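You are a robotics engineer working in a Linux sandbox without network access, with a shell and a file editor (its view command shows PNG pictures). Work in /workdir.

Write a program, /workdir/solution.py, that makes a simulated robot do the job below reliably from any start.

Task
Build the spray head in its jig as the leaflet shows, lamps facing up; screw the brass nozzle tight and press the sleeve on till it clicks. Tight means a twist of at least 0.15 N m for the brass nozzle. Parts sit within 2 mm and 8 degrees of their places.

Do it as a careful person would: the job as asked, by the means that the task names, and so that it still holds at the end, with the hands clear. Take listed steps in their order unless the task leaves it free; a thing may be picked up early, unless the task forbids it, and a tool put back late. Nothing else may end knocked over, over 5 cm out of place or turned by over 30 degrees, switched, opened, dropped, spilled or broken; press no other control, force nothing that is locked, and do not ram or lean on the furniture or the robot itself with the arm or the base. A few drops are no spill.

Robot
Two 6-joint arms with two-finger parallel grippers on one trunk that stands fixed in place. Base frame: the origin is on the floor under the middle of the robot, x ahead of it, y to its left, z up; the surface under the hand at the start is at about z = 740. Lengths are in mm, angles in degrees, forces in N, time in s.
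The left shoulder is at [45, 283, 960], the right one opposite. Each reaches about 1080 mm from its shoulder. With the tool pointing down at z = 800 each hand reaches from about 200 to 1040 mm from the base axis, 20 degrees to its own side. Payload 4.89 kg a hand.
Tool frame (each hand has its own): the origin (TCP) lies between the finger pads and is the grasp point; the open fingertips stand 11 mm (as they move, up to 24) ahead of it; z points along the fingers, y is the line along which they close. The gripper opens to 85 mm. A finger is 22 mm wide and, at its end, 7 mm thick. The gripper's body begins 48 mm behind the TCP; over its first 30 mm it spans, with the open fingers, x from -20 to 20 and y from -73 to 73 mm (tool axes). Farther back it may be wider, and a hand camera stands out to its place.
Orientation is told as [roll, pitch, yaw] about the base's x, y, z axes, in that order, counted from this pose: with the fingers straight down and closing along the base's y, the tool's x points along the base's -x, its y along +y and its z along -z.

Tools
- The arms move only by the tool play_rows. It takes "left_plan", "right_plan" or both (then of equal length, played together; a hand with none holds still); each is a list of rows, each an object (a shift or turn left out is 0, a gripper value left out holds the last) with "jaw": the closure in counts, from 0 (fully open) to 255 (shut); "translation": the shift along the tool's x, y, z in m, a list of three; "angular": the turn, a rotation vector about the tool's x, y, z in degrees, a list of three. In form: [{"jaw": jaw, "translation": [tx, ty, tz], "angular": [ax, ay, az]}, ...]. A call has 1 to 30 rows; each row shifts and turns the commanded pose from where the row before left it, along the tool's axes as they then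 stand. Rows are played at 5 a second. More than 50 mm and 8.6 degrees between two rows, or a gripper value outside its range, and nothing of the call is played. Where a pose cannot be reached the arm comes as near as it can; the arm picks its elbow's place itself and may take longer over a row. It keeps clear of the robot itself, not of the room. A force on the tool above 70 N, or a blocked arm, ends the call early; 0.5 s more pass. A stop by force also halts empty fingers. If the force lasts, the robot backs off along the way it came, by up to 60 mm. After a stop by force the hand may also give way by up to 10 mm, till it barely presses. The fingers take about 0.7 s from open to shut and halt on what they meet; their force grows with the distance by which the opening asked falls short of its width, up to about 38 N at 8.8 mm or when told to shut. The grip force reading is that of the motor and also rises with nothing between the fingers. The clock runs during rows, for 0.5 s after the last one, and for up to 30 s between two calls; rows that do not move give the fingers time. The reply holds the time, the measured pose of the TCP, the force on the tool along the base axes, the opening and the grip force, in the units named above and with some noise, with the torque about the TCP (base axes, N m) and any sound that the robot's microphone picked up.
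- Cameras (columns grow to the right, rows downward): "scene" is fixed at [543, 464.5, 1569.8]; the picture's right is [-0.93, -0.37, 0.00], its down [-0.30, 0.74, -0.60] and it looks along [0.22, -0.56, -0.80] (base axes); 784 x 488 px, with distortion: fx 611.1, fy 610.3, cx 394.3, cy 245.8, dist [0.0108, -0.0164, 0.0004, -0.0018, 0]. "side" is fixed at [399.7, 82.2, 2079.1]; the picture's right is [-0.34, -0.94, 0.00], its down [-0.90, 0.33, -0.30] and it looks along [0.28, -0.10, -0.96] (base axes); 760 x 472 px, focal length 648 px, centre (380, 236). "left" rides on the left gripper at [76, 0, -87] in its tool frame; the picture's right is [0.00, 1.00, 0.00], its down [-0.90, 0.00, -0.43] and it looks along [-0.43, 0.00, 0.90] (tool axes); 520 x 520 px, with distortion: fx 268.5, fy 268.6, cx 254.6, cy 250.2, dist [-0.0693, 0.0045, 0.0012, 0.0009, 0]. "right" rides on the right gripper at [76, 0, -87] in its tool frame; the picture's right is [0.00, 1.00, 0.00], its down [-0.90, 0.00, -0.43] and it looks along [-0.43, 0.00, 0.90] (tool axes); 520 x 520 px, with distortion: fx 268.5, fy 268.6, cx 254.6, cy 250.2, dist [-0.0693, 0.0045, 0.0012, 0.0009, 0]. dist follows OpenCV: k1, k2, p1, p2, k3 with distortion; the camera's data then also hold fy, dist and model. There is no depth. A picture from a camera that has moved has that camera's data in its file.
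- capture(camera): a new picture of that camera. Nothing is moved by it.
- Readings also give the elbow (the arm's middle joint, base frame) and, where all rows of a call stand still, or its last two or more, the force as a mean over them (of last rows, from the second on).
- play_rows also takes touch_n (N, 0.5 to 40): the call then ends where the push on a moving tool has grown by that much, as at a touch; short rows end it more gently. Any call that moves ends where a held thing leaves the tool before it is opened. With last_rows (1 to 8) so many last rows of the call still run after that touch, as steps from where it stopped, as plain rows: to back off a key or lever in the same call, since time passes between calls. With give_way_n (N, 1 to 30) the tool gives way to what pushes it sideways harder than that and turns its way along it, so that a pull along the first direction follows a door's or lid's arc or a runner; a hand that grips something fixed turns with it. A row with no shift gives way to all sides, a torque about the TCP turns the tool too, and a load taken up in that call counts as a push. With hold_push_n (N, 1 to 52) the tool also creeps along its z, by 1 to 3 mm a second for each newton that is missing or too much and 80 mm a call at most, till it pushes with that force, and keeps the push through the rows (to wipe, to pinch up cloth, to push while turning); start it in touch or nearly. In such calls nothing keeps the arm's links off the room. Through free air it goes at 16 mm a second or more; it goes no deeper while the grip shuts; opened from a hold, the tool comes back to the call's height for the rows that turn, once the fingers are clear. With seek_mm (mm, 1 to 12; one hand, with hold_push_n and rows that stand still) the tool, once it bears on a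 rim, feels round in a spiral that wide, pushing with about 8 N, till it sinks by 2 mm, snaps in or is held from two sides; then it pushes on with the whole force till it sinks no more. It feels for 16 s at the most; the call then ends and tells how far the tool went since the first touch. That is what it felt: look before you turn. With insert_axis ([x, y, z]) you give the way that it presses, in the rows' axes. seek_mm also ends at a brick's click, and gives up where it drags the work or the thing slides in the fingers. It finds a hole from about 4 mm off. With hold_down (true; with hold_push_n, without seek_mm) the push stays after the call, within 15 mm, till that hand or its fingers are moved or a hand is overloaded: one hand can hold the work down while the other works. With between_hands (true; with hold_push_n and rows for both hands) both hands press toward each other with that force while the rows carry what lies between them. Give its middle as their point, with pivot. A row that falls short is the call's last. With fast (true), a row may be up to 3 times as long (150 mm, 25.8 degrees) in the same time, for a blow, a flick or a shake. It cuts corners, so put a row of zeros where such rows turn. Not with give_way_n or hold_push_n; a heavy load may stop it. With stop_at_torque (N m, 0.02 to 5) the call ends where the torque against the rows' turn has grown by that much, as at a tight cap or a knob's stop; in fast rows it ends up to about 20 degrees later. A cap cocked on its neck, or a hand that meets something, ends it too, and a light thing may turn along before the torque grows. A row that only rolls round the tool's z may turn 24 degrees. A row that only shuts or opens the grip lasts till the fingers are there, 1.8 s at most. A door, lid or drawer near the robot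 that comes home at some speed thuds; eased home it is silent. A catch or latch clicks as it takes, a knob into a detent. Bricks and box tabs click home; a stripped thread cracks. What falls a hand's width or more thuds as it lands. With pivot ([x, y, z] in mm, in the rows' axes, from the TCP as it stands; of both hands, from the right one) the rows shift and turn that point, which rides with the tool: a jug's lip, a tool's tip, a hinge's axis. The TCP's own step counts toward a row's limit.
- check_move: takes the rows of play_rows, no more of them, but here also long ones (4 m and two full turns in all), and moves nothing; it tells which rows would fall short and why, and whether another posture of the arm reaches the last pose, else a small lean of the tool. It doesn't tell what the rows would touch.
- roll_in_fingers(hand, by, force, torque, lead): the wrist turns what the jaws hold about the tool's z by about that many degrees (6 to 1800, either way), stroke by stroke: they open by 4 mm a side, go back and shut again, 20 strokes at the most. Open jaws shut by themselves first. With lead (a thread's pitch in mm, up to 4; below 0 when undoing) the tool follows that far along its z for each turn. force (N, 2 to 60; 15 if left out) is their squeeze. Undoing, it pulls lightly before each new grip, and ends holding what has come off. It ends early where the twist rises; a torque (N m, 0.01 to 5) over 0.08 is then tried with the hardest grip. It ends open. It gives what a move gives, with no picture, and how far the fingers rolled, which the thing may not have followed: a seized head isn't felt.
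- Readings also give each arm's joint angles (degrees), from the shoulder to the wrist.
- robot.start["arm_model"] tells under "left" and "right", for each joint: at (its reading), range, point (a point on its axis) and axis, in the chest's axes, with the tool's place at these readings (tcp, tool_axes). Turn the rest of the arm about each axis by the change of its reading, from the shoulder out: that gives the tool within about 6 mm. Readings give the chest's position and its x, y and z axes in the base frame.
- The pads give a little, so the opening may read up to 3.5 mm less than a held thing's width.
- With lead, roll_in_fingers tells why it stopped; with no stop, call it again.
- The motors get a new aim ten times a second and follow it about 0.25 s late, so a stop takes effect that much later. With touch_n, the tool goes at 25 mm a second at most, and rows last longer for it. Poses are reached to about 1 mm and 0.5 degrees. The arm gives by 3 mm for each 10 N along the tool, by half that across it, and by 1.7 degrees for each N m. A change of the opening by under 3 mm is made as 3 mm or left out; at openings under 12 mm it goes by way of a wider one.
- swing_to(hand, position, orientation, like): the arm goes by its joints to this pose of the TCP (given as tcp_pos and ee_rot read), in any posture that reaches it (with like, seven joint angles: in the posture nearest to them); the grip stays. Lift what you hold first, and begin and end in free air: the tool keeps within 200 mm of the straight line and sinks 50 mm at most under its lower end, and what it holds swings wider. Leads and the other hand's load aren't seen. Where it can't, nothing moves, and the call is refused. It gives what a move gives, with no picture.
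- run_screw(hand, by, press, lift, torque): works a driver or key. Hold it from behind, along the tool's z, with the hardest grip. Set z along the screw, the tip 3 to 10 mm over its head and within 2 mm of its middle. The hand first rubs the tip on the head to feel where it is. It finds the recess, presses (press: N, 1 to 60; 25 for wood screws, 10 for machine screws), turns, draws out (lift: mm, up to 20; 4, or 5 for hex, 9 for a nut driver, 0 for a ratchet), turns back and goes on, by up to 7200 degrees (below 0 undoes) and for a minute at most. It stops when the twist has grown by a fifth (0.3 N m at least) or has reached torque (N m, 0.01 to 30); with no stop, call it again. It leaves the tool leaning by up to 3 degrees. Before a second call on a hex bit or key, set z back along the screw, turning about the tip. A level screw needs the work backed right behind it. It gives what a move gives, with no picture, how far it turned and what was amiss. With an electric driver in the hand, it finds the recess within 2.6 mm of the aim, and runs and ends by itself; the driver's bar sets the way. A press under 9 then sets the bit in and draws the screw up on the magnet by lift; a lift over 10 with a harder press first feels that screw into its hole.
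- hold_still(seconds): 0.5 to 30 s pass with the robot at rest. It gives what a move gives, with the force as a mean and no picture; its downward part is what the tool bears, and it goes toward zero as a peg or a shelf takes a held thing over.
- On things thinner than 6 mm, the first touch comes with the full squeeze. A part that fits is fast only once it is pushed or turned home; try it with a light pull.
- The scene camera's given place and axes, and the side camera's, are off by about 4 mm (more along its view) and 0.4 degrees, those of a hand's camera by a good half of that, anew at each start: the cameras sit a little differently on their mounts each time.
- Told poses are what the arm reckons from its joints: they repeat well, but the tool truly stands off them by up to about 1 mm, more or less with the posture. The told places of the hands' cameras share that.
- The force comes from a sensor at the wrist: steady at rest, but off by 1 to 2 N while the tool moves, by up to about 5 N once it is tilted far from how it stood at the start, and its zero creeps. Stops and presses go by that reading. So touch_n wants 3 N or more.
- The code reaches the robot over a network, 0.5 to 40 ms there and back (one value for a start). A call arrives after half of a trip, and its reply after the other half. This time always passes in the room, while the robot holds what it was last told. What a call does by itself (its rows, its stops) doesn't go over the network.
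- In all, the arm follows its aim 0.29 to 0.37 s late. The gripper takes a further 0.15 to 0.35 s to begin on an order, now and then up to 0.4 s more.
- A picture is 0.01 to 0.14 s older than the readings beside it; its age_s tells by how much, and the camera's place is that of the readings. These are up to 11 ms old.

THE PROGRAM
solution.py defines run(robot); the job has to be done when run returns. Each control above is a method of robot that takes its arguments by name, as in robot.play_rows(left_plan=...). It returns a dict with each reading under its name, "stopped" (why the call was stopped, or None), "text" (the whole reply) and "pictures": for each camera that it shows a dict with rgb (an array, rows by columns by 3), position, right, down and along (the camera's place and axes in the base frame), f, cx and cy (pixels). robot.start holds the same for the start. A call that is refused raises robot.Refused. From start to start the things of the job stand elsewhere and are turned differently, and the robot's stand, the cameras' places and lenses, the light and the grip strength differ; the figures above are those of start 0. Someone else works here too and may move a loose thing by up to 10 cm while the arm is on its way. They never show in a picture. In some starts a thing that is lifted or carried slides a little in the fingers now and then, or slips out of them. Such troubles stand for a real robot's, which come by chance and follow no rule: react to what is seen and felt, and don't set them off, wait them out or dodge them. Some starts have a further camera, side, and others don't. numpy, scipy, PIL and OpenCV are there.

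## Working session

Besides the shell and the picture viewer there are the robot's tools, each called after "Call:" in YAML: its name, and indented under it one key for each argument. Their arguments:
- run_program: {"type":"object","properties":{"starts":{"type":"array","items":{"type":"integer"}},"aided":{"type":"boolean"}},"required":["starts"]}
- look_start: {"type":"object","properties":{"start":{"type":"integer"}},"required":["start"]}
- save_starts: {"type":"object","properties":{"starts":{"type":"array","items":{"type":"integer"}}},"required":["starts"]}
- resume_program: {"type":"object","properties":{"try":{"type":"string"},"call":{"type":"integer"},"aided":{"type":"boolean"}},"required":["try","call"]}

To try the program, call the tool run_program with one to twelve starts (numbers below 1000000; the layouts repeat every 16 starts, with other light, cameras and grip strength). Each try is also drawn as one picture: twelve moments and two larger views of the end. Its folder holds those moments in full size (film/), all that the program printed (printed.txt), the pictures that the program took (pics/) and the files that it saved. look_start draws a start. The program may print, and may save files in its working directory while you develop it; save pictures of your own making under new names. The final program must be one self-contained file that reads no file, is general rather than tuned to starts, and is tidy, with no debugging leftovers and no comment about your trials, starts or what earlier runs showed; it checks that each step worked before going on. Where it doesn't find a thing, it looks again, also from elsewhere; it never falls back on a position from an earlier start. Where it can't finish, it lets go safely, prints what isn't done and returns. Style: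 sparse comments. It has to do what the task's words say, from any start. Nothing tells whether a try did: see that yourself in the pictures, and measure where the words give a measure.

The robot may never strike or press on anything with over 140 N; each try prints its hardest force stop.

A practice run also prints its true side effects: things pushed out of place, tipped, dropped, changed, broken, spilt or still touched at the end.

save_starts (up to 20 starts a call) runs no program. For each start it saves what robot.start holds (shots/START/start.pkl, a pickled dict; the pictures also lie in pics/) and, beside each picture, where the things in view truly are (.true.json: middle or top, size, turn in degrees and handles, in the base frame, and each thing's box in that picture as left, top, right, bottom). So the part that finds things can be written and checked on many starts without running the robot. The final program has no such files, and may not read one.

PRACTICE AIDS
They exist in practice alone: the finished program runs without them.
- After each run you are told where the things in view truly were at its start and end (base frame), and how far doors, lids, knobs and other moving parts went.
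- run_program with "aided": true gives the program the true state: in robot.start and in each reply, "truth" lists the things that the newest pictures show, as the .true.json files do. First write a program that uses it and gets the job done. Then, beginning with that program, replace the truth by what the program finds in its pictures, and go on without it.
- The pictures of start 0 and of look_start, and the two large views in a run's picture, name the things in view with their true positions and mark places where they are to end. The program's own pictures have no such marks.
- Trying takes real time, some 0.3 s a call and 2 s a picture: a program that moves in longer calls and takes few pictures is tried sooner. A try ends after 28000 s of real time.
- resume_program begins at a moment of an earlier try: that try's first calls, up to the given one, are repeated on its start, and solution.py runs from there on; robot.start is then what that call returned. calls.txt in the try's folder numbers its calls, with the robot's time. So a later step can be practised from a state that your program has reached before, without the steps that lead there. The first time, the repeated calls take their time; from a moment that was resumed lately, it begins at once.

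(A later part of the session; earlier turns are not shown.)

```bash
cd /workdir; cat src/a_geom.py src/b_vision.py src/c_parts.py
```

```text
"""Builds the spray head in its jig. Millimetres and degrees, base frame unless told otherwise."""
from collections import Counter, namedtuple
from functools import lru_cache, partial
from itertools import product

import cv2
import numpy as np
from scipy.spatial.transform import Rotation

TABLE = 740.0
X, Y, Z = np.eye(3)
TOOL_DOWN = np.diag([-1.0, 1.0, -1.0])


class Trouble(Exception):
    """A step did not work; looking again and repeating it may help."""


class Missing(Trouble):
    """A part was not found, though it was looked for all over the table."""


class Disturbed(Trouble):
    """What was built may no longer be in its place."""


# ---------------------------------------------------------------- geometry

def norm(v):
    return np.linalg.norm(v, axis=-1)


def unit(v):
    v = np.asarray(v, float)
    return v / np.maximum(norm(v), 1e-9)[..., None]


def turn(rotvec):
    return Rotation.from_rotvec(rotvec, degrees=True).as_matrix()


def turn_of(R):
    return Rotation.from_matrix(R).as_rotvec(degrees=True)


def angle(a, b):
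    return float(np.degrees(np.arccos(np.clip(unit(a) @ unit(b), -1, 1))))


def swing(a, b):
    """The shortest rotation that takes direction a to direction b."""
    axis = np.cross(a, b)
    if norm(axis) < 1e-6:
        axis = np.cross(a, X if abs(a[0]) < 0.9 else Y)
    return turn(unit(axis) * angle(a, b))


def wrap(a, period=360.0):
    return (a + period / 2) % period - period / 2


def heading(v):
    return float(np.degrees(np.arctan2(v[1], v[0])))


def level(yaw):
    return turn(Z * yaw)[:, 0]


def at_height(p, z):
    return np.array([p[0], p[1], z], float)


def tool_axes(yaw, pitch=0.0):
    """Fingers down; a negative pitch swings them towards the heading and lowers the camera."""
    return turn(Z * yaw) @ turn(Y * pitch) @ TOOL_DOWN


class Pose:
    def __init__(self, p, R=np.eye(3)):
        self.p, self.R = np.array(p, float), np.array(R, float)

    def __matmul__(self, other):
        return Pose(self.p + self.R @ other.p, self.R @ other.R)

    def inverse(self):
        return Pose(-self.R.T @ self.p, self.R.T)

    def out(self, points):
        return np.asarray(points) @ self.R.T + self.p

    def into(self, points):
        return (np.asarray(points) - self.p) @ self.R

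    def moved(self, shift):
        return Pose(self.p + shift, self.R)

    def spun(self, degrees):
        return Pose(self.p, self.R @ turn(Z * degrees))

    @property
    def axis(self):
        return self.R[:, 2]


# ---------------------------------------------------------------- shapes

Edges = namedtuple("Edges", "point tangent face_a face_b colour")


class Box:
    def __init__(self, low, high, colour="dark", yaw=0.0):
        low, high = np.minimum(low, high), np.maximum(low, high)
        self.frame = Pose((0, 0, 0), turn(Z * yaw)) @ Pose((low + high) / 2)
        self.half, self.colour = (high - low) / 2, colour
        rows = []
        for i in range(3):
            e, a, b = np.roll(np.eye(3), -i, axis=0)
            count = int(np.clip(self.half[i], 2, 16))
            for s in ((np.arange(count) + 0.5) / count * 1.8 - 0.9):
                for fa, fb in ((a, b), (a, -b), (-a, b), (-a, -b)):
                    rows.append(((s * e + fa + fb) * self.half, e, fa, fb))
        point, *directions = np.array(rows).transpose(1, 0, 2)
        self.fixed = Edges(self.frame.out(point), *(d @ self.frame.R.T for d in directions),
                           np.full(len(point), colour))

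    def edges(self, eye):
        return self.fixed

    def hides(self, points, eye, margin):
        start = self.frame.into(points)
        ray = self.frame.into(eye) - start
        ray[np.abs(ray) < 1e-9] = 1e-9
        a, b = (-self.half - margin - start) / ray, (self.half + margin - start) / ray
        near, far = np.minimum(a, b).max(1), np.maximum(a, b).min(1)
        return (near < far) & (far > 0) & (near < 1)

    def distance(self, points):
        return norm(np.maximum(np.abs(self.frame.into(points)) - self.half, 0))


class Lathe:
    """A turned solid: a closed (radius, height) outline, running up the outside and down the bore."""
    CELL = 0.1

    def __init__(self, outline, colour, z=0.0):
        self.outline = np.array(outline, float) + (0, z)
        self.colour = colour
        along = unit(np.roll(self.outline, -1, axis=0) - self.outline)
        self.normals = np.c_[along[:, 1], -along[:, 0]]
        self.low, self.high = self.outline[:, 1].min(), self.outline[:, 1].max()
        self.radius = self.outline[:, 0].max()
        rims = []
        for i, (r, h) in enumerate(self.outline):
            if r > 0 and along[i - 1, 0] * along[i, 1] - along[i - 1, 1] * along[i, 0] > 0.05:
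                t = np.linspace(0, 2 * np.pi, int(np.clip(4 * r, 16, 48)), endpoint=False)
                radial = np.c_[np.cos(t), np.sin(t), 0 * t]
                rims.append([radial * r + Z * h, np.cross(Z, radial)]
                            + [radial * n[0] + Z * n[1] for n in (self.normals[i - 1], self.normals[i])])
        self.rims = [np.concatenate(column) for column in zip(*rims)]
        cells = np.round((self.outline - (0, self.low - 2)) / self.CELL).astype(np.int32)
        solid = np.zeros((cells[:, 1].max() + 21, cells[:, 0].max() + 21), np.uint8)
        cv2.fillPoly(solid, [cells], 1)
        self.depth = (cv2.distanceTransform(solid, cv2.DIST_L2, 3)
                      - cv2.distanceTransform(1 - solid, cv2.DIST_L2, 3)) * self.CELL

    def edges(self, eye):
        columns = [[c] for c in self.rims]
        away, towards = np.hypot(eye[0], eye[1]), np.arctan2(eye[1], eye[0])
        for a, b, n in zip(self.outline, np.roll(self.outline, -1, axis=0), self.normals):
            if n[0] < 0.1:
                continue
            cosine = (n @ a - n[1] * eye[2]) / (n[0] * away + 1e-9)
            if abs(cosine) >= 1:
                continue
            count = int(np.clip(norm(b - a) / 1.3, 1, 20))
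            rh = a + (b - a) * ((np.arange(count) + 0.5) / count)[:, None]
            for t in towards + np.arccos(cosine) * np.array([-1, 1]):
                radial = np.array([np.cos(t), np.sin(t), 0])
                face = radial * n[0] + Z * n[1]
                sight = unit(eye - radial * a[0] - Z * a[1])
                columns[0].append(rh[:, :1] * radial + rh[:, 1:] * Z)
                for column, v in zip(columns[1:], (Z * n[0] - radial * n[1], face + 0.3 * sight, face - 0.3 * sight)):
                    column.append(np.tile(v, (count, 1)))
        columns = [np.concatenate(c) for c in columns]
        return Edges(*columns, np.full(len(columns[0]), self.colour))

    def hides(self, points, eye, margin):
        ray = unit(eye - points)
        reach = np.hypot(self.radius, (self.high - self.low) / 2) + 1
        nearest = ((Z * (self.low + self.high) / 2 - points) * ray).sum(1)
        steps = np.maximum(nearest[:, None] + np.arange(-reach, reach, 1.0), 0.4)
        return (self.depth_at(points[:, None] + ray[:, None] * steps[..., None]) > -margin).any(1)

    def depth_at(self, points):
        col = np.minimum(np.hypot(points[..., 0], points[..., 1]) / self.CELL, self.depth.shape[1] - 1)
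        row = np.clip((points[..., 2] - self.low + 2) / self.CELL, 0, self.depth.shape[0] - 1)
        return self.depth[(row + 0.5).astype(int), (col + 0.5).astype(int)]

    def distance(self, points):
        radial = np.maximum(np.hypot(points[:, 0], points[:, 1]) - self.radius, 0)
        return np.hypot(radial, np.maximum(np.maximum(self.low - points[:, 2], points[:, 2] - self.high), 0))


def tube(outer, inner, low, high, colour):
    return Lathe([(inner, low), (outer, low), (outer, high), (inner, high)], colour)


def fingertip(opening):
    """How far the fingertips stand ahead of the TCP."""
    return float(np.interp(opening, (0, 9, 15, 25, 35, 45, 65, 75, 85.3),
                           (24.3, 24.5, 24.4, 24.0, 23.1, 21.8, 17.8, 14.8, 11.0)))


def pads(opening):
    tip, half = fingertip(opening), opening / 2
    return [Box((-11, s * half, tip - 37), (11, s * (half + 7), tip)) for s in (-1, 1)]


def gripper(opening):
    tip, half = fingertip(opening), opening / 2
    shapes = pads(opening) + [Box((-20, -half - 42, -80), (20, half + 42, -48)), Box((-42, -42, -170), (42, 42, -72))]
    for s in (-1, 1):
        shapes += [Box((-8, s * (half + 7), tip - 37), (8, s * (half + 13), tip - 6)),
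                   Box((-14, s * (half + 3), -52), (14, s * (half + 30), tip - 33))]
    return shapes


# ---------------------------------------------------------------- pictures

TABLE_COLOUR = np.array([140.0, 107.0, 84.0])


def ramp(x, low, high):
    return np.clip((x - low) / (high - low), 0, 1)


def chroma(image):
    log = np.log(image + 8)
    return log[..., 0] - log[..., 1], log[..., 2] - log[..., 1], image[..., 1]


COLOURS = {
    "red": lambda u, v, g: ramp(u + 0.6 * np.minimum(v, 0.1), 0.28, 0.48),
    "green": lambda u, v, g: ramp(-u, 0.08, 0.26) * ramp(-v, 0.10, 0.24),
    "mint": lambda u, v, g: ramp(-u, 0.05, 0.13) * ramp(-v - 0.6 * u, -0.02, 0.05) * ramp(v, -0.24, -0.16) * ramp(g, 40, 60),
    "gold": lambda u, v, g: ramp(-v - u, 0.14, 0.36) * ramp(u, -0.06, 0.04),
    "blue": lambda u, v, g: ramp(v, 0.14, 0.32),
    "white": lambda u, v, g: ramp(u - v, 0.40, 0.26) * ramp(np.abs(u + v), 0.20, 0.10) * ramp(u - v, -0.16, -0.08) * ramp(g, 55, 85),
    "steel": lambda u, v, g: ramp(u - v, 0.44, 0.32) * ramp(np.abs(u + v), 0.24, 0.14) * ramp(g, 160, 120),
    "dark": lambda u, v, g: ramp(u - v, 0.44, 0.30) * ramp(g, 150, 110),
    "card": lambda u, v, g: ramp(-v, 0.33, 0.41) * ramp(-v, 0.95, 0.8) * ramp(u, 0.12, 0.2) * ramp(g, 50, 70),
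    "table": lambda u, v, g: ramp(u - v, 0.34, 0.42) * ramp(np.abs(u + v), 0.18, 0.12) * ramp(g, 150, 135),
}


def sample(image, at):
    flat = at.reshape(-1, 2).astype(np.float32)
    padded = np.pad(flat, ((0, -len(flat) % 1000), (0, 0))).reshape(-1, 1000, 2)
    values = cv2.remap(image, padded, None, cv2.INTER_LINEAR, borderMode=cv2.BORDER_REPLICATE)
    return values.reshape(-1, *image.shape[2:])[:len(flat)].reshape(*at.shape[:-1], *image.shape[2:])


class View:
    """A picture, colour-balanced on the table top, with its camera and the grippers that stand in its way."""

    def __init__(self, picture, camera, blockers=()):
        self.camera, self.blockers = camera, list(blockers)
        self.focal = np.array([picture["f"], picture.get("fy", picture["f"])], float)
        self.centre = np.array([picture["cx"], picture["cy"]], float)
        self.dist = np.array(picture.get("dist", np.zeros(5)), float)
        raw = np.asarray(picture["rgb"], np.float32)
        self.size = np.array(raw.shape[1::-1])
        few = cv2.blur(raw, (5, 5))[::4, ::4]
        u, v, g = chroma(few)
        brown = (u > 0.12) & (u < 0.38) & (v < -0.10) & (v > -0.36) & (g > 45)
        gain = TABLE_COLOUR / np.median(few[brown], axis=0) if brown.sum() > 300 else np.ones(3)
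        self.clipped = raw.min(2) > 243
        self.image = (raw * gain).astype(np.float32)
        self.image[self.clipped] = self.image[self.clipped].mean(1, keepdims=True)
        self.chroma = chroma(cv2.GaussianBlur(self.image, (0, 0), 0.6))
        self.layers = {}

    def layer(self, colour):
        """The picture with a fourth channel: how much each pixel looks like that colour."""
        if colour not in self.layers:
            like = COLOURS[colour](*self.chroma)
            if colour in ("mint", "gold"):
                like = np.maximum(like, self.overexposed(like))
            self.layers[colour] = np.dstack([self.image, like]).astype(np.float32)
        return self.layers[colour]

    def overexposed(self, like):
        """A patch that is too bright to show its colour is taken to have that of its rim."""
        count, patches = cv2.connectedComponents(self.clipped.astype(np.uint8))
        grown = cv2.dilate(patches.astype(np.float32), np.ones((5, 5))).astype(int)
        rim = grown * ~self.clipped
        share = np.bincount(rim.ravel(), like.ravel(), count) / (np.bincount(rim.ravel(), minlength=count) + 1)
        return ramp(share, 0.15, 0.35)[grown] * (grown > 0) * cv2.dilate(self.clipped.astype(np.uint8), np.ones((3, 3)))

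    def project(self, points):
        q = self.camera.into(points)
        xy = np.clip(q[..., :2] / np.maximum(q[..., 2:], 1e-3), -1.6, 1.6)
        x, y = xy[..., 0], xy[..., 1]
        k1, k2, p1, p2, k3 = self.dist
        r2 = x * x + y * y
        bend = np.stack([2 * p1 * x * y + p2 * (r2 + 2 * x * x), p1 * (r2 + 2 * y * y) + 2 * p2 * x * y], -1)
        return (xy * (1 + r2 * (k1 + r2 * (k2 + r2 * k3)))[..., None] + bend) * self.focal + self.centre

    def on_level(self, pixels, z):
        """Where the rays through these pixels meet the height z."""
        flat = (np.asarray(pixels, float).reshape(-1, 1, 2) - self.centre) / self.focal
        xy = cv2.undistortPoints(flat, np.eye(3), self.dist).reshape(-1, 2)
        ray = np.c_[xy, np.ones(len(xy))] @ self.camera.R.T
        points = self.camera.p + ray * ((z - self.camera.p[2]) / np.minimum(ray[:, 2], -0.02))[:, None]
        return points.reshape(*np.shape(pixels)[:-1], 3)

    def scale(self, point):
        """Pixels per millimetre at a point."""
        return self.focal[0] / max(self.camera.into(point)[2], 1.0)

    def sees(self, points, others=()):
        pixels = self.project(points)
        seen = ((pixels > 4) & (pixels < self.size - 5)).all(1) & (self.camera.into(points)[:, 2] > 10)
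        for shapes, pose in [*self.blockers, *others]:
            local, eye = pose.into(points), pose.into(self.camera.p)
            for shape in shapes:
                seen &= ~shape.hides(local, eye, 0.7)
        return seen


# ---------------------------------------------------------------- fitting shapes to edges

Trace = namedtuple("Trace", "point pixel normal outline colour")
Fit = namedtuple("Fit", "pose score share count")


def best_fit(fits):
    return max(fits, key=lambda f: f.score * np.sqrt(f.share), default=None)


def trace(shapes, pose, view, others=()):
    """The edges that a thing at this pose would show, with normals that point off the thing."""
    eye = pose.into(view.camera.p)
    e = Edges(*(np.concatenate(c) for c in zip(*(s.edges(eye) for s in shapes))))
    sight = unit(eye - e.point)
    a, b = (sight * e.face_a).sum(1), (sight * e.face_b).sum(1)
    keep = np.flatnonzero(np.maximum(a, b) > 0)
    for shape in shapes:
        keep = keep[~shape.hides(e.point[keep], eye, -0.18)]
    keep = keep[view.sees(pose.out(e.point[keep]), others)]
    e = Edges(*(c[keep] for c in e))
    pixel = view.project(pose.out(e.point))
    tangent = unit(view.project(pose.out(e.point + 0.1 * e.tangent)) - pixel)
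    normal = tangent[:, ::-1] * (1, -1)
    outward = view.project(pose.out(e.point + 0.1 * (e.face_a + e.face_b))) - pixel
    normal *= np.where((normal * outward).sum(1) < 0, -1, 1)[:, None]
    return Trace(e.point, pixel, normal, np.minimum(a, b)[keep] <= 0, e.colour)


def read_across(view, t, pixels):
    values = np.zeros((*pixels.shape[:-1], 4), np.float32)
    for colour in set(t.colour):
        pick = t.colour == colour
        values[pick] = sample(view.layer(colour), pixels[pick])
    return values


def evidence(inner, outer, outline):
    """How much the colours on two sides speak for an edge of the thing between them (0 to 1)."""
    step = norm(inner[..., :3] - outer[..., :3])
    step = step / (step + 14 + 0.1 * np.minimum(inner[..., 1], outer[..., 1]))
    mine, beyond = inner[..., 3], outer[..., 3]
    return step * np.where(outline, (0.1 + 0.9 * mine) * (1 - 0.55 * beyond), 0.1 + 0.4 * np.maximum(mine, beyond))


def nearest_edges(view, t, window):
    """For each traced point: the offset in pixels to the best edge across it, and that edge's weight."""
    reach = int(2 * window) + 5
    offsets = np.arange(-reach, reach + 1) * 0.5
    v = read_across(view, t, t.pixel[:, None] + t.normal[:, None] * offsets[:, None])
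    slope = norm(v[:, 2:, :3] - v[:, :-2, :3])
    slope = (slope[:, :-2] + 2 * slope[:, 1:-1] + slope[:, 2:])[:, 1:-1]
    before, here, after = slope[:, :-2], slope[:, 1:-1], slope[:, 2:]
    offsets = offsets[4:-4]
    weight = evidence(v[:, :-8], v[:, 8:], t.outline[:, None]) * ((here >= before) & (here > after))
    weight *= here / (here + 25)
    best = np.argmax(weight * np.exp(-0.5 * (offsets / (0.7 * window)) ** 2), axis=1)
    before, here, after, weight = (c[np.arange(len(best)), best] for c in (before, here, after, weight))
    fine = np.clip(0.5 * (before - after) / np.minimum(before - 2 * here + after, -1e-6), -0.5, 0.5)
    return offsets[best] + 0.5 * fine, weight


def refine(shapes, pose, views, windows=(5, 3, 2, 1.5), slack=(8, 8, 8, 15, 15, 15), others=(), pivot=None):
    """Fits the pose to the edges in the views. slack: how far (mm, degrees; base axes) it may plausibly be off."""
    start, slack = pose, np.array(slack, float)
    pivot = np.zeros(3) if pivot is None else pivot
    for window in windows:
        matches = []
        for view in views:
            t = trace(shapes, pose, view, others)
            if len(t.point):
                offset, weight = nearest_edges(view, t, window)
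                matches.append((view, t, t.pixel + t.normal * offset[:, None], weight))
        if not matches:
            return Fit(start, 0.0, 0.0, 0)
        weight = np.concatenate([m[3] for m in matches])
        for _ in range(3):
            middle, rows, errors = pose.out(pivot), [], []
            for view, t, goal, _ in matches:
                points = pose.out(t.point)
                pixel = view.project(points)
                slope = np.stack([((view.project(points + 0.1 * e) - pixel) * t.normal).sum(1) * 10 for e in (X, Y, Z)], 1)
                rows.append(np.c_[slope, np.radians(np.cross(points - middle, slope))])
                errors.append(((goal - pixel) * t.normal).sum(1))
            J, error = np.concatenate(rows), np.concatenate(errors)
            w = 6 * weight / (1 + (error / (0.3 * window)) ** 2)
            drift = np.r_[middle - start.out(pivot), turn_of(pose.R @ start.R.T)]
            step = np.linalg.solve(J.T @ (J * w[:, None]) + np.diag(slack ** -2), J.T @ (w * error) - drift / slack ** 2)
            R = turn(step[3:]) @ pose.R
            pose = Pose(middle + step[:3] - R @ pivot, R)
    outline = np.concatenate([m[1].outline for m in matches])
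    support = weight * np.exp(-0.5 * (error / 0.7) ** 2)
    return Fit(pose, float(support.sum() / (outline.sum() + 0.4 * (~outline).sum() + 8)),
               float((support[outline] > 0.06).sum() / max(outline.sum(), 1)), int(outline.sum()))


def best_shifts(shapes, pose, views, groups, others=(), gap=2.0):
    """For each group of shifts: the score and pose with the one that lays the thing's outline best on the pictures."""
    shifts = groups.reshape(-1, 3)
    total, count = np.zeros(len(shifts)), 8
    for view in views:
        t = trace(shapes, pose, view, others)
        keep = np.flatnonzero(t.outline)
        t = Trace(*(c[keep[::1 + len(keep) // 70]] for c in t))
        if len(t.point):
            points = pose.out(t.point)
            slope = np.stack([view.project(points + e) - t.pixel for e in (X, Y, Z)], 1)
            pixels = t.pixel[:, None] + shifts @ slope
            across = gap * t.normal[:, None]
            total += evidence(read_across(view, t, pixels - across), read_across(view, t, pixels + across), True).sum(0)
            count += len(t.point)
    scores = total.reshape(len(groups), -1) / count
    return [(score.max(), pose.moved(group[score.argmax()])) for score, group in zip(scores, groups)]


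def best_shift(shapes, pose, views, shifts, others=()):
    return best_shifts(shapes, pose, views, shifts[None], others)[0]


def grid(*spans):
    """All shifts within (reach, step, direction) spans."""
    shifts = np.zeros((1, 3))
    for reach, step, direction in spans:
        line = np.arange(-int(reach / step), int(reach / step) + 1)[:, None] * step * np.asarray(direction)
        shifts = (shifts[:, None] + line).reshape(-1, 3)
    return shifts


OUTLINE_OFFSET = np.array([-1.0, 0.4, -0.2])


class Fingertips:
    """The clean outline of the open fingertips, as the hand's own camera sees it."""

    def __init__(self, half=42.65, tip=10.5, width=9.7, thick=8.4):
        rows = []
        for s in (-1, 1):
            for k in np.linspace(0.1, 0.9, 8):
                rows += [((width * (2 * k - 1), s * half, tip), X, -s * Y, Z),
                         ((-width, s * half, tip - 25 * k), Z, -s * Y, -X),
                         ((width, s * (half + thick * k), tip), Y, X, Z),
                         ((width, s * (half + thick), tip - 12 * k), Z, X, s * Y)]
        self.fixed = Edges(*np.array(rows, float).transpose(1, 0, 2), np.full(len(rows), "dark"))

    def edges(self, eye):
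        return self.fixed

    def hides(self, points, eye, margin):
        return np.zeros(len(points), bool)


def calibrate_mount(picture, told):
    """Where the camera sits on the hand, from a picture of its fully open fingers."""
    view, shapes = View(picture, told), [Fingertips()]
    along = unit(Z * 10 - told.p)
    across = grid((7, 0.7, np.cross(Y, along)), (7, 0.7, Y))
    tries = [best_shift(shapes, Pose(along * k), [view], across) for k in np.arange(-12, 12.1, 1.5)]
    best = best_fit(refine(shapes, pose, [view], (3, 2, 1.5, 1.5), (4, 4, 4, 0.15, 0.15, 0.15))
                    for _, pose in sorted(tries, key=lambda t: -t[0])[:3])
    return (best.pose.inverse() @ told).moved(OUTLINE_OFFSET) if best.share > 0.5 else told


# ---------------------------------------------------------------- the parts

class Part:
    """Its frame has the origin under its lower end and z up its axis, as it is assembled.

    band: the stretch to grip, of the given width; fingers: the lowest that a finger may reach beside it.
    Heights over the pocket's floor: entry, where the close fit begins; guided, from where it finds its own way;
    rest, where it comes to lie. period: the turn after which it looks the same, unless it is round.
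    share: how much of its outline has to be seen to believe that it is there.
    """

    def __init__(self, name, colour, shapes, length, radius, band, width, fingers, entry, guided, rest,
                 reversible=False, period=None, share=0.6):
        self.name, self.colour, self.shapes, self.length, self.radius = name, colour, shapes, length, radius
        self.band, self.width, self.fingers = band, width, fingers
        self.entry, self.guided, self.rest = entry, guided, rest
        self.reversible, self.period, self.share = reversible, period, share
        self.middle = Z * length / 2
        self.round = [s for s in shapes if isinstance(s, Lathe)]
        profile = np.concatenate([np.linspace(s.outline[:-1], s.outline[1:], 5).reshape(-1, 2) for s in self.round])
        self.skin = np.unique(np.round([level(a) * r + Z * h for r, h in profile for a in range(0, 360, 30)]), axis=0)

    def placed(self, middle, axis):
        R = swing(Z, axis)
        return Pose(middle - R @ self.middle, R)


BODY = Part("head body", "white",
            [Box((-11, -11, 0), (11, 11, 14), "white"),
             Lathe([(0, 14), (18.5, 14), (18.5, 21), (16.2, 21), (16.2, 30.8), (7, 30.8), (7, 56), (4.5, 56),
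                    (4.5, 34), (0, 34)], "white")],
            56, 18.5, band=(35, 56), width=14, fingers=33.5, entry=10, guided=4, rest=0, period=90, share=0.75)
LAMP = Part("lamp ring", "blue",
            [tube(16, 7.6, 0, 1.7, "blue")] + [Box((9.8, -2, 1.7), (13.8, 2, 3.6), "white", 45 * k) for k in range(8)],
            3.6, 16, band=(-1.5, 3.6), width=32, fingers=-6, entry=56, guided=42, rest=31, period=45, share=0.52)
LENS = Part("lens ring", "mint", [tube(16, 7.8, 0, 9, "mint")],
            9, 16, band=(1, 9), width=32, fingers=-3, entry=56, guided=43, rest=35, reversible=True)
STRAINER = Part("strainer", "green",
                [Lathe([(0, 0), (4, 0), (4, 15), (0, 15)], "steel"),
                 Lathe([(0, 15), (6, 15), (6, 25), (3, 25), (3, 17), (0, 17)], "green")],
                25, 6, band=(17, 25), width=12, fingers=6, entry=56, guided=48, rest=41)
CORE = Part("swirl core", "red", [Lathe([(0, 0), (2.4, 0), (2.4, 6), (6, 6), (6, 15), (3.6, 18), (0, 18)], "red")],
            18, 6, band=(8, 15), width=12, fingers=-3, entry=66, guided=63, rest=60)
NOZZLE = Part("brass nozzle", "gold",
              [Lathe([(7.6, 0), (11.1, 0), (11.1, 37), (2, 42), (0, 42), (0, 35), (7.6, 35)], "gold")],
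              42, 11.3, band=(14, 37), width=22.4, fingers=7, entry=56, guided=52, rest=49)
SLEEVE = Part("head sleeve", "white", [tube(19, 16.6, 0, 52, "white")],
              52, 19, band=(20, 52), width=38, fingers=13, entry=44, guided=27, rest=22.8, reversible=True, share=0.78)
PARTS = [BODY, LAMP, LENS, STRAINER, CORE, NOZZLE, SLEEVE]
NOZZLE_HOME, NOZZLE_LEAD, NOZZLE_TWIST = 45.0, 1.5, 0.25
FLOORS = (0, 8, 12, 22)  # over the table: itself, a kitting board, the jig's plate and its frame


def stands(pose):
    return abs(pose.axis[2]) > 0.8


def resting_axes(part, propped):
    """The directions in which a loose part's axis may point; propped: also steeply, as against an edge."""
    rises = ((65, 0) if part.length < part.radius else (0, 14, -14)) + (32, -32, 50, -50) * propped
    axes = [Z, -Z] + [turn(Z * yaw) @ turn(Y * -rise) @ X for rise in rises for yaw in range(0, 360, 30 if abs(rise) > 20 else 15)]
    return [a for a in axes if not (part.reversible or part is LAMP) or a @ (Z + 0.01 * level(7)) > 0]


def locate(part, views, near, reach, others, floors, propped, possible):
    """The best fit, if any is possible, of a loose part that lies within reach of a point."""
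    step = max(1.6 / np.mean([v.scale(near) for v in views]), reach / 9)
    gap = max(2.0, 0.8 * step * views[0].scale(near))
    shifts, tries, picked = grid((reach, step, X), (reach, step, Y)), [], []
    for axis in resting_axes(part, propped):
        pose = part.placed(near, axis)
        pose = pose.moved(Z * (TABLE - pose.out(part.skin)[:, 2].min()))
        tries += best_shifts(part.round, pose, views, np.array([shifts + Z * f for f in floors]), others, gap)
    for _, pose in sorted(tries, key=lambda t: -t[0]):
        if len(picked) < 5 + 2 * propped and all(angle(pose.axis, p.axis) > 22 for p in picked) and possible(pose):
            picked.append(pose)
    fits = [refine(part.round, pose, views, (6, 4, 3, 2, 1.5), others=others, pivot=part.middle) for pose in picked]
    return best_fit(fit for fit in fits if possible(fit.pose))


def foot_turn(pose, views, others):
    slack = (0.2, 0.2, 0.2, *(0.2 + 3 * np.abs(pose.axis)))
    return best_fit(refine(BODY.shapes[:1], pose.spun(yaw), views, (2, 1.5), slack, [(BODY.round, pose), *others])
                    for yaw in range(0, 90, 6)).pose


def lamps_turn(pose, views):
    """The eight lamps show as a wave of brightness round the ring; without it they are on the far side."""
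    over = Pose(Z * LAMP.round[0].high, turn(X * 180))
    t, seen_from = np.radians(np.arange(0, 360, 3.75)), []
    for view in views:
        facing = pose if pose.into(view.camera.p)[2] > 0 else pose @ over
        ring = facing.out(np.c_[11.8 * np.cos(t), 11.8 * np.sin(t), 0 * t + 3.4])
        seen = view.sees(ring)
        if seen.sum() > 40:
            light = np.log(sample(view.image, view.project(ring))[seen, 1] + 8)
            seen_from.append((((light - light.mean()) * np.exp(8j * t[seen])).mean(), facing))
    wave, facing = max(seen_from, key=lambda s: abs(s[0]), default=(1, pose))
    note("  lamps", abs(wave))
    return facing.spun(np.degrees(np.angle(wave)) / 8) if abs(wave) > 0.08 else facing @ over


def completed(part, fit, views, others):
    """Adds to the fit of a round outline what that does not tell: how the foot or the lamps are turned."""
    if not part.period:
        return fit
    pose = foot_turn(fit.pose, views, others) if part is BODY else lamps_turn(fit.pose, views)
    return refine(part.shapes, pose, views, (2, 1.5, 1.5), (1, 1, 1, 2, 2, 3), others, part.middle)
```

```bash
cd /workdir; cat src/d_hand.py src/e_survey.py src/f_grip.py
```

```text
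# ---------------------------------------------------------------- the arms

def camera_pose(picture):
    R = np.array([picture["right"], picture["down"], picture["along"]], float).T
    return Pose(picture["position"], Rotation.from_matrix(R).as_matrix())


def jaw_for(opening):
    return int(np.clip(round((85.3 - opening) * 3), 0, 255))


class Hand:
    def __init__(self, rig, name):
        start = rig.robot.start
        self.rig, self.name, self.side = rig, name, 1 if name == "left" else -1
        self.shoulder = np.add(start["chest position"], start["arm_model"][name]["point"][0])
        self.read(start)
        self.aim, self.doubt, self.held = self.pose, 1.0, None
        picture = start["pictures"][name]
        self.told_mount = self.pose.inverse() @ camera_pose(picture)
        self.mount = calibrate_mount(picture, self.told_mount)

    def read(self, reply):
        def value(key):
            return np.array(reply[f"{self.name}_{key}"], float)
        self.pose = Pose(value("tcp_pos"), Rotation.from_euler("xyz", value("ee_rot"), degrees=True).as_matrix() @ TOOL_DOWN)
        self.opening, self.squeeze, self.torque = float(value("opening")), float(value("grip_force")), value("wrist_torque")
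        self.force = value("mean force" if f"{self.name}_mean force" in reply else "contact_force")

    def lost_its_part(self):
        return self.held is not None and self.opening < self.held.part.width - 5

    def posture(self, pose):
        """How far the arm is stretched at a pose, the heading of its plane, and the turn of its last joint."""
        wrist = pose.p - 242 * pose.axis - self.shoulder
        plane = heading(wrist) + self.side * np.degrees(np.arcsin(134 / max(norm(wrist[:2]), 135)))
        across = level(plane + 90)
        outward = unit(np.cross(pose.axis, across))
        roll = heading((-pose.R[:, 0] @ outward, -pose.R[:, 1] @ outward))
        return norm(wrist - 100 * outward + self.side * 134 * across), plane, roll

    def reaches(self, pose):
        stretch, _, roll = self.posture(pose)
        return 260 < stretch < 800 and abs(roll) < 166

    def facing(self, point):
        return self.posture(Pose(point, TOOL_DOWN))[1]

    def unwound(self, pose):
        """The pose as place, lean and yaw, with the yaw counted the way that the wrist can turn."""
        lean = swing(-Z, pose.axis)
        _, plane, roll = self.posture(pose)
        yaw = heading(-(lean.T @ pose.R)[:, 0])
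        return np.r_[pose.p, turn_of(lean), plane + roll + wrap(yaw - plane - roll)]

    def path(self, goals, stride, start=None):
        poses, start = [], start or self.aim
        for goal in goals:
            a, b = self.unwound(start), self.unwound(goal)
            count = max(norm(b[:3] - a[:3]) / stride, (norm(b[3:6] - a[3:6]) + abs(b[6] - a[6])) / 8.4)
            for q in np.linspace(a, b, int(np.ceil(count - 1e-3)) + 1)[1:]:
                poses.append(Pose(q[:3], turn(q[3:6]) @ tool_axes(q[6])))
            start = goal
        return poses or [start]

    def row_to(self, pose):
        step, self.aim = self.aim.inverse() @ pose, pose
        self.doubt += (norm(step.p) / 40) ** 2 + (norm(turn_of(step.R)) / 30) ** 2
        return {"translation": (step.p / 1000).tolist(), "angular": turn_of(step.R).tolist()}

    def track(self, trust):
        """Rows add to the commanded pose, which is not told: follow it through the noisy poses reached."""
        off = np.r_[self.pose.p - self.aim.p, turn_of(self.pose.R @ self.aim.R.T)]
        if not trust or norm(off[:3]) > 4 or norm(off[3:]) > 2:
            self.aim, self.doubt = self.pose, 1.0
            return
        gain = self.doubt / (self.doubt + 1)
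        self.aim = Pose(self.aim.p + gain * off[:3], turn(gain * off[3:]) @ self.aim.R)
        self.doubt = gain + 0.05

    def move(self, *goals, stride=45.0, opening=None, **options):
        return self.rig.move({self: goals}, stride, {self: opening}, **options)

    def wait(self, rows=2, opening=None, **options):
        return self.rig.play({self: [self.aim] * rows}, {self: opening}, **options)

    def call(self, control, **arguments):
        reply = getattr(self.rig.robot, control)(hand=self.name, **arguments)
        self.rig.read(reply)
        self.track(False)
        return reply

    def look(self):
        picture = self.rig.robot.capture(camera=self.name)["pictures"][self.name]
        tool = camera_pose(picture) @ self.told_mount.inverse()
        other = self.rig.other(self)
        view = View(picture, tool @ self.mount, [(gripper(self.opening), tool), (gripper(other.opening), other.pose)])
        view.tool = tool
        return view


class Rig:
    def __init__(self, robot):
        self.robot = robot
        self.hands = [Hand(self, "left"), Hand(self, "right")]

    def other(self, hand):
        return self.hands[hand is self.hands[0]]

    def read(self, reply):
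        for hand in self.hands:
            hand.read(reply)

    def play(self, paths, openings={}, **options):
        count, reply = max(map(len, paths.values()), default=0), None
        for first in range(0, count, 30):
            plans = {}
            for hand, path in paths.items():
                rows = [hand.row_to(path[min(i, len(path) - 1)]) for i in range(first, min(first + 30, count))]
                if openings.get(hand) is not None:
                    rows[0]["jaw"] = jaw_for(openings[hand])
                plans[hand.name + "_plan"] = rows
            reply = self.robot.play_rows(**plans, **options)
            self.read(reply)
            for hand in paths:
                hand.track(not reply["stopped"] and "hold_push_n" not in options)
            if any(hand.lost_its_part() for hand in self.hands):
                raise Trouble("a part slipped out of the fingers")
            if reply["stopped"]:
                break
        return reply

    def move(self, goals, stride=45.0, openings={}, **options):
        """Takes each hand through its poses and lets it come to rest."""
        paths = {hand: hand.path(poses, stride) for hand, poses in goals.items()}
        return self.play({hand: path + path[-1:] for hand, path in paths.items()}, openings, **options)


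# ---------------------------------------------------------------- finding things

class JigFrame:
    """The blue frame round the pocket; its origin lies in the middle of the pocket's floor."""

    def __init__(self, outer=26.5, pocket=11.5, high=10.0):
        self.walls = [Box((-outer, pocket, 0), (outer, outer, high), "blue", 90 * k) for k in range(4)]
        side = [((outer, outer, high * u), Z, X, Y) for u in (0.25, 0.5, 0.75)]
        for u in np.linspace(-0.9, 0.9, 12):
            side += [((outer * u, outer, high), X, Y, Z), ((outer * u, outer, 0), X, Y, -Z), ((pocket * u, pocket, high), X, -Y, Z)]
        rows = np.concatenate([np.array(side) @ turn(Z * 90 * k).T for k in range(4)])
        self.fixed = Edges(*rows.transpose(1, 0, 2), np.full(len(rows), "blue"))

    def edges(self, eye):
        return self.fixed

    def hides(self, points, eye, margin):
        return np.any([wall.hides(points, eye, margin) for wall in self.walls], axis=0)


JIG = JigFrame()
JIG_PLATE = Box((-50, -55, -12), (50, 55, 0))
LEAFLET = Box((0, -210, 0), (3, 210, 285))
LEAFLET_LEAN = turn(Y * 22)
CELL = 2.0
PLAN = np.stack(np.meshgrid(np.arange(260, 1240, CELL), np.arange(-620, 620, CELL), TABLE + 10, indexing="ij"), -1)[:, :, 0]


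def from_above(view, image):
    if not hasattr(view, "plan"):
        view.plan = view.project(PLAN).astype(np.float32)
    return cv2.remap(image, view.plan, None, cv2.INTER_LINEAR)


def cells_of(points):
    cells = np.round((points[..., :2] - PLAN[0, 0, :2]) / CELL).astype(int)
    return tuple(np.clip(cells, 0, np.array(PLAN.shape[:2]) - 1).T)


def spots(views, colour, size, height, fixtures=()):
    """Places where a patch of that colour and size stands out at a height over the table, the clearest first."""
    found = []
    for view in views:
        like, eye = view.layer(colour)[..., 3], view.camera.p

        def along_rays(points, h):
            return eye + (points.reshape(-1, 3) - eye) * (eye[2] - TABLE - h) / (eye[2] - PLAN[0, 0, 2])
        if colour == "white":
            like = like * ramp(view.image[..., 1], 90, 235)
        like = from_above(view, like)
        for shape, pose in fixtures:
            covered = shape.hides(pose.into(along_rays(PLAN[::2, ::2], 1)), pose.into(eye), 3)
            like *= ~covered.reshape(len(like) // 2, -1).repeat(2, 0).repeat(2, 1)
        inner, outer = (cv2.GaussianBlur(like, (0, 0), k * size / CELL) for k in (0.25, 0.7))
        peak = inner - 1.15 * outer
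        cells = (peak == cv2.dilate(peak, np.ones((9, 9)))) & (peak > 0.025)
        points = along_rays(PLAN[cells], height)
        keep = view.sees(points)
        found += list(zip((peak[cells] * np.minimum(380 / norm(points - eye), 1) ** 2)[keep], points[keep]))
    places = []
    for _, point in sorted(found, key=lambda f: -f[0]):
        if all(norm(point - p) > size * 0.4 + 12 for p in places):
            places.append(point)
    return places


def seen_as(views, colour):
    like = np.max([from_above(v, cv2.blur(v.layer(colour)[..., 3], (3, 3))) for v in views], axis=0)
    return cv2.medianBlur((like > 0.5).astype(np.uint8), 5)


def find_tall_things(views, jig, leaflet):
    """The cells that the leaflet, the cartons and the wall take up, and points on the last two."""
    card = seen_as(views, "card") * (PLAN[..., 0] > jig.p[0]) * (np.abs(PLAN[..., 1] - leaflet.p[1]) > 280)
    card = cv2.dilate(card, np.ones((21, 21)))
    cartons = np.zeros_like(card)
    for outline in cv2.findContours(card, cv2.RETR_EXTERNAL, cv2.CHAIN_APPROX_SIMPLE)[0]:
        if cv2.contourArea(outline) * CELL ** 2 > 100 ** 2:
            cv2.fillConvexPoly(cartons, cv2.convexHull(outline), 1)
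    table_rows = np.flatnonzero((seen_as(views, "table") > cartons).mean(1) > 0.04)
    back = max(PLAN[table_rows, 0, 0].max(initial=0), jig.p[0] + 250)
    footprint = PLAN[::8, ::8][cartons[::8, ::8] > 0]
    wall = grid((620, 20, Y), (200, 20, Z)) + (back, 0, TABLE + 200)
    points = np.concatenate([footprint + Z * h for h in range(10, 151, 20)] + [wall])
    local = Pose(leaflet.p, leaflet.R @ LEAFLET_LEAN.T).into(PLAN)
    behind = (local[..., 0] > 8) & (np.abs(local[..., 1]) < 205)
    return behind | (cartons > 0) | (PLAN[..., 0] > back - 25), points


def bare_spot(views, obstacles, wish):
    """A place near the wished one with bare table all round."""
    bare = seen_as(views, "table")
    bare[cells_of(obstacles)] = 0
    room = cv2.distanceTransform(np.pad(bare, 1), cv2.DIST_L2, 3)[1:-1, 1:-1] * CELL
    worth = np.minimum(room, 95) - 0.2 * norm(PLAN - wish)
    return at_height(PLAN[np.unravel_index(np.argmax(worth), worth.shape)], TABLE)


def best_views(views, point, count=3):
    ring = point + grid((14, 14, X), (14, 14, Y))
    worth = [view.sees(ring).mean() ** 2 * view.scale(point) for view in views]
    return [views[i] for i in np.argsort(worth)[::-1][:count] if worth[i] > 0.4 * max(worth)]


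def find_jig(views):
    fits = []
    for spot in spots(views, "blue", 50, 18)[:5]:
        some, shifts = best_views(views, spot), grid((36, 2, X), (36, 2, Y))
        tries = [best_shift([JIG], Pose(at_height(spot, TABLE + 12), turn(Z * yaw)), some, shifts) for yaw in range(-40, 50, 10)]
        if some:
            fits.append(refine([JIG], max(tries, key=lambda t: t[0])[1], some, slack=(6, 6, 1, 0.1, 0.1, 8)))
    return best_fit(fits)


def find_leaflet(views, jig):
    """The middle of the lower edge of the sheet that leans behind the jig."""
    across, up = np.linspace(-200, 200, 17), np.linspace(10, 130, 5)
    paper = [(0, y, 7) for y in across] + [(0, s * 202, z) for s in (-1, 1) for z in up]
    beside = [(0, s * 222, z) for s in (-1, 1) for z in up]
    points = np.r_[np.array(paper + beside) @ LEAFLET_LEAN.T, [(-9, y, 0) for y in across]]
    sign = np.where(np.arange(len(points)) < len(paper), 1, -1)
    bright = [cv2.GaussianBlur(v.layer("white")[..., 3] * ramp(v.image[..., 1], 110, 200), (0, 0), 1.2) for v in views]
    for image, view in zip(bright, views):
        image[view.image[..., 1] < 45] = np.nan
    best = Pose(at_height(jig.p + X * 140, TABLE))
    for reach, step, yaws in ((100, 6, range(-12, 13, 4)), (12, 2, range(-3, 4))):
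        shifts, tries = grid((reach, step, X), (2 * reach, 2.5 * step, Y)), []
        for yaw in yaws:
            pose = Pose(best.p, turn(Z * yaw) @ best.R)
            score = np.zeros(len(shifts))
            for image, view in zip(bright, views):
                pixels = view.project(pose.out(points) + shifts[:, None])
                inside = ((pixels > 0) & (pixels < view.size)).all(-1)
                score += (np.nan_to_num(sample(image, pixels) - 0.4) * inside) @ sign
            tries.append((score.max(), pose.moved(shifts[np.argmax(score)])))
        best = max(tries, key=lambda t: t[0])[1]
    return Pose(best.p, best.R @ LEAFLET_LEAN)


# ---------------------------------------------------------------- room to move, and grips

CAMERA_AND_WRIST = [Box((54, -25, -116), (100, 25, -68)), Box((30, -10, -135), (70, 10, -95)), Box((-48, -48, -300), (48, 48, -150))]
SLIM = [0, 1, 4, 6]  # which of the hand's shapes are the fingers' ends
Grip = namedtuple("Grip", "cost hand tool opening")


@lru_cache(None)
def hand_shapes(opening):
    return gripper(opening) + CAMERA_AND_WRIST


@lru_cache(None)
def hand_corners(opening):
    signs = np.array(list(product((-1, 1), repeat=3)))
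    return np.array([s.frame.out(signs * s.half) for s in hand_shapes(opening)])


def finger_room(tool, opening, points):
    """The gap from the fingers to the nearest of the points, and that from the rest of the hand to them or the table."""
    local = tool.into(points)
    local = local[(np.abs(local[:, :2]) < 130).all(1) & (local[:, 2] > -330) & (local[:, 2] < 55)]
    gaps = np.array([s.distance(local).min(initial=30.0) for s in hand_shapes(round(opening))])
    above = tool.out(hand_corners(round(opening)))[..., 2].min(1) - TABLE
    return gaps[SLIM].min(), np.delete(np.minimum(gaps, above), SLIM).min()


def wrist_room(hand, tool, points):
    wrist = tool.p - 242 * tool.axis
    across = level(hand.posture(tool)[1] + 90)
    joint = wrist - 100 * unit(np.cross(tool.axis, across))
    balls = [(wrist + joint) / 2, joint, joint + 70 * hand.side * across, joint + 140 * hand.side * across]
    return min(min(norm(points - b).min(), b[2] - TABLE) for b in balls) - 62


def pad_place(part, pose, R, floor, to_insert):
    """The tool's pose that lays the pads best on the part's band, and the length of their contact."""
    tip, middle = fingertip(part.width), np.mean(part.band)
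    heights = np.arange(part.band[0] - 20, part.band[1], 0.5) + 0.25
    spots_on_pad = grid((10, 1, X), (13, 0.5, Z)) + Z * (tip - 13)
    axis = R.T @ pose.axis
    line = spots_on_pad[:, None] + (heights - middle)[:, None] * axis
    covered = (np.abs(line[..., 0]) < 11) & (line[..., 2] < tip) & (line[..., 2] > tip - 37)
    contact = 0.5 * covered[:, heights > part.band[0]].sum(1)
    places = pose.out(Z * middle) - spots_on_pad @ R.T
    corners = places[:, None] + np.array([(x, s * (part.width / 2 + 7), tip) for x in (-11, 11) for s in (-1, 1)]) @ R.T
    allowed = corners[..., 2].min(1) > floor + (-0.7 if part is LAMP else 1.2)
    if to_insert or part is BODY:
        allowed &= ~covered[:, heights < part.band[0]].any(1) & (pose.into(corners)[..., 2].min(1) > part.fingers)
    worth = np.minimum(contact, 22) - 0.15 * np.abs(spots_on_pad[:, 0]) - 0.02 * np.abs(spots_on_pad[:, 2] - tip + 8)
    best = np.argmax(np.where(allowed, worth, -99))
    return Pose(places[best], R), contact[best] * allowed[best]


def over_board(tool, opening, views, hidden):
    """The share of the fingertips that would come down on a kitting board."""
    ends = [(x, s * (opening / 2 + y), fingertip(opening)) for x in (-12, -6, 0, 6, 12) for y in (-3, 3, 9) for s in (-1, 1)]
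    ends = tool.out(ends)
    ends = ends[ends[:, 2] < TABLE + 9.5]
    if not len(ends) or not views:
        return 0.0
    ends[:, 2] = TABLE + 8
    grey = [np.where(v.sees(ends, hidden), sample(v.layer("white"), v.project(ends))[:, 3], np.nan) for v in views]
    return float((np.fmin.reduce(grey) > 0.5).sum() / 10)


def grip_cost(hand, tool, opening, obstacles):
    """How tight and awkward it is to bring an open hand to a pose; None where it cannot be done."""
    slim, bulk = np.min([finger_room(tool @ Pose(-Z * back), opening, obstacles) for back in (0, 25, 55)], axis=0)
    wrist = wrist_room(hand, tool, obstacles)
    if slim < 0.5 or bulk < 4 or wrist < 5:
        return None
    stretch, _, roll = hand.posture(tool)
    tight = 1.5 * max(0, 5 - slim) ** 2 + 0.3 * max(0, 16 - bulk) ** 1.5 + 0.2 * max(0, 30 - wrist)
    return tight + 25 * abs(tool.R[2, 1]) + abs(roll) / 40 + 0.1 * max(0, stretch - 760) + max(0, -hand.side * tool.p[1]) / 25


def grips(hands, part, pose, pitches, obstacles, views=(), to_insert=True):
    """Ways to take a part. pitches: angles between the fingers and the part's axis, each with a cost."""
    found, lowest = [], max(pose.out(part.skin)[:, 2].min(), TABLE)
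    floors = [lowest - 5] * int(lowest > TABLE + 13) + [TABLE + h for h in FLOORS if lowest - 5 <= TABLE + h < lowest + 9]
    for flip in (np.eye(3), turn(X * 180))[:1 + part.reversible]:
        pose = pose @ Pose(part.middle - flip @ part.middle, flip)
        spins = range(0, 360, 10)
        if not stands(pose):
            spins = [heading(pose.R.T @ Z) + side + k for side in (0, 180) for k in (0, -12, 12, -24, 24)]
        for (pitch, cost), spin in product(pitches, spins):
            R = pose.R @ tool_axes(spin, pitch)
            for floor in floors if R[2, 2] < -0.4 else ():
                tool, contact = pad_place(part, pose, R, floor, to_insert)
                able = [h for h in hands if h.reaches(tool) and h.reaches(tool @ Pose(-Z * 60))]
                if contact < 2.5 or not able:
                    break
                board = min(1, over_board(tool, part.width + 10, views, [(part.round, pose)])) if floor == TABLE else 0
                ways = []
                for hand, play in product(able, (16, 9)):
                    extra = grip_cost(hand, tool, part.width + play, obstacles)
                    if extra is not None:
                        ways.append(Grip(cost + extra + 25 * board + 24 / contact + (16 - play) * 0.4, hand, tool, part.width + play))
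                found += ways
                if ways and not board:
                    break
    return found
```

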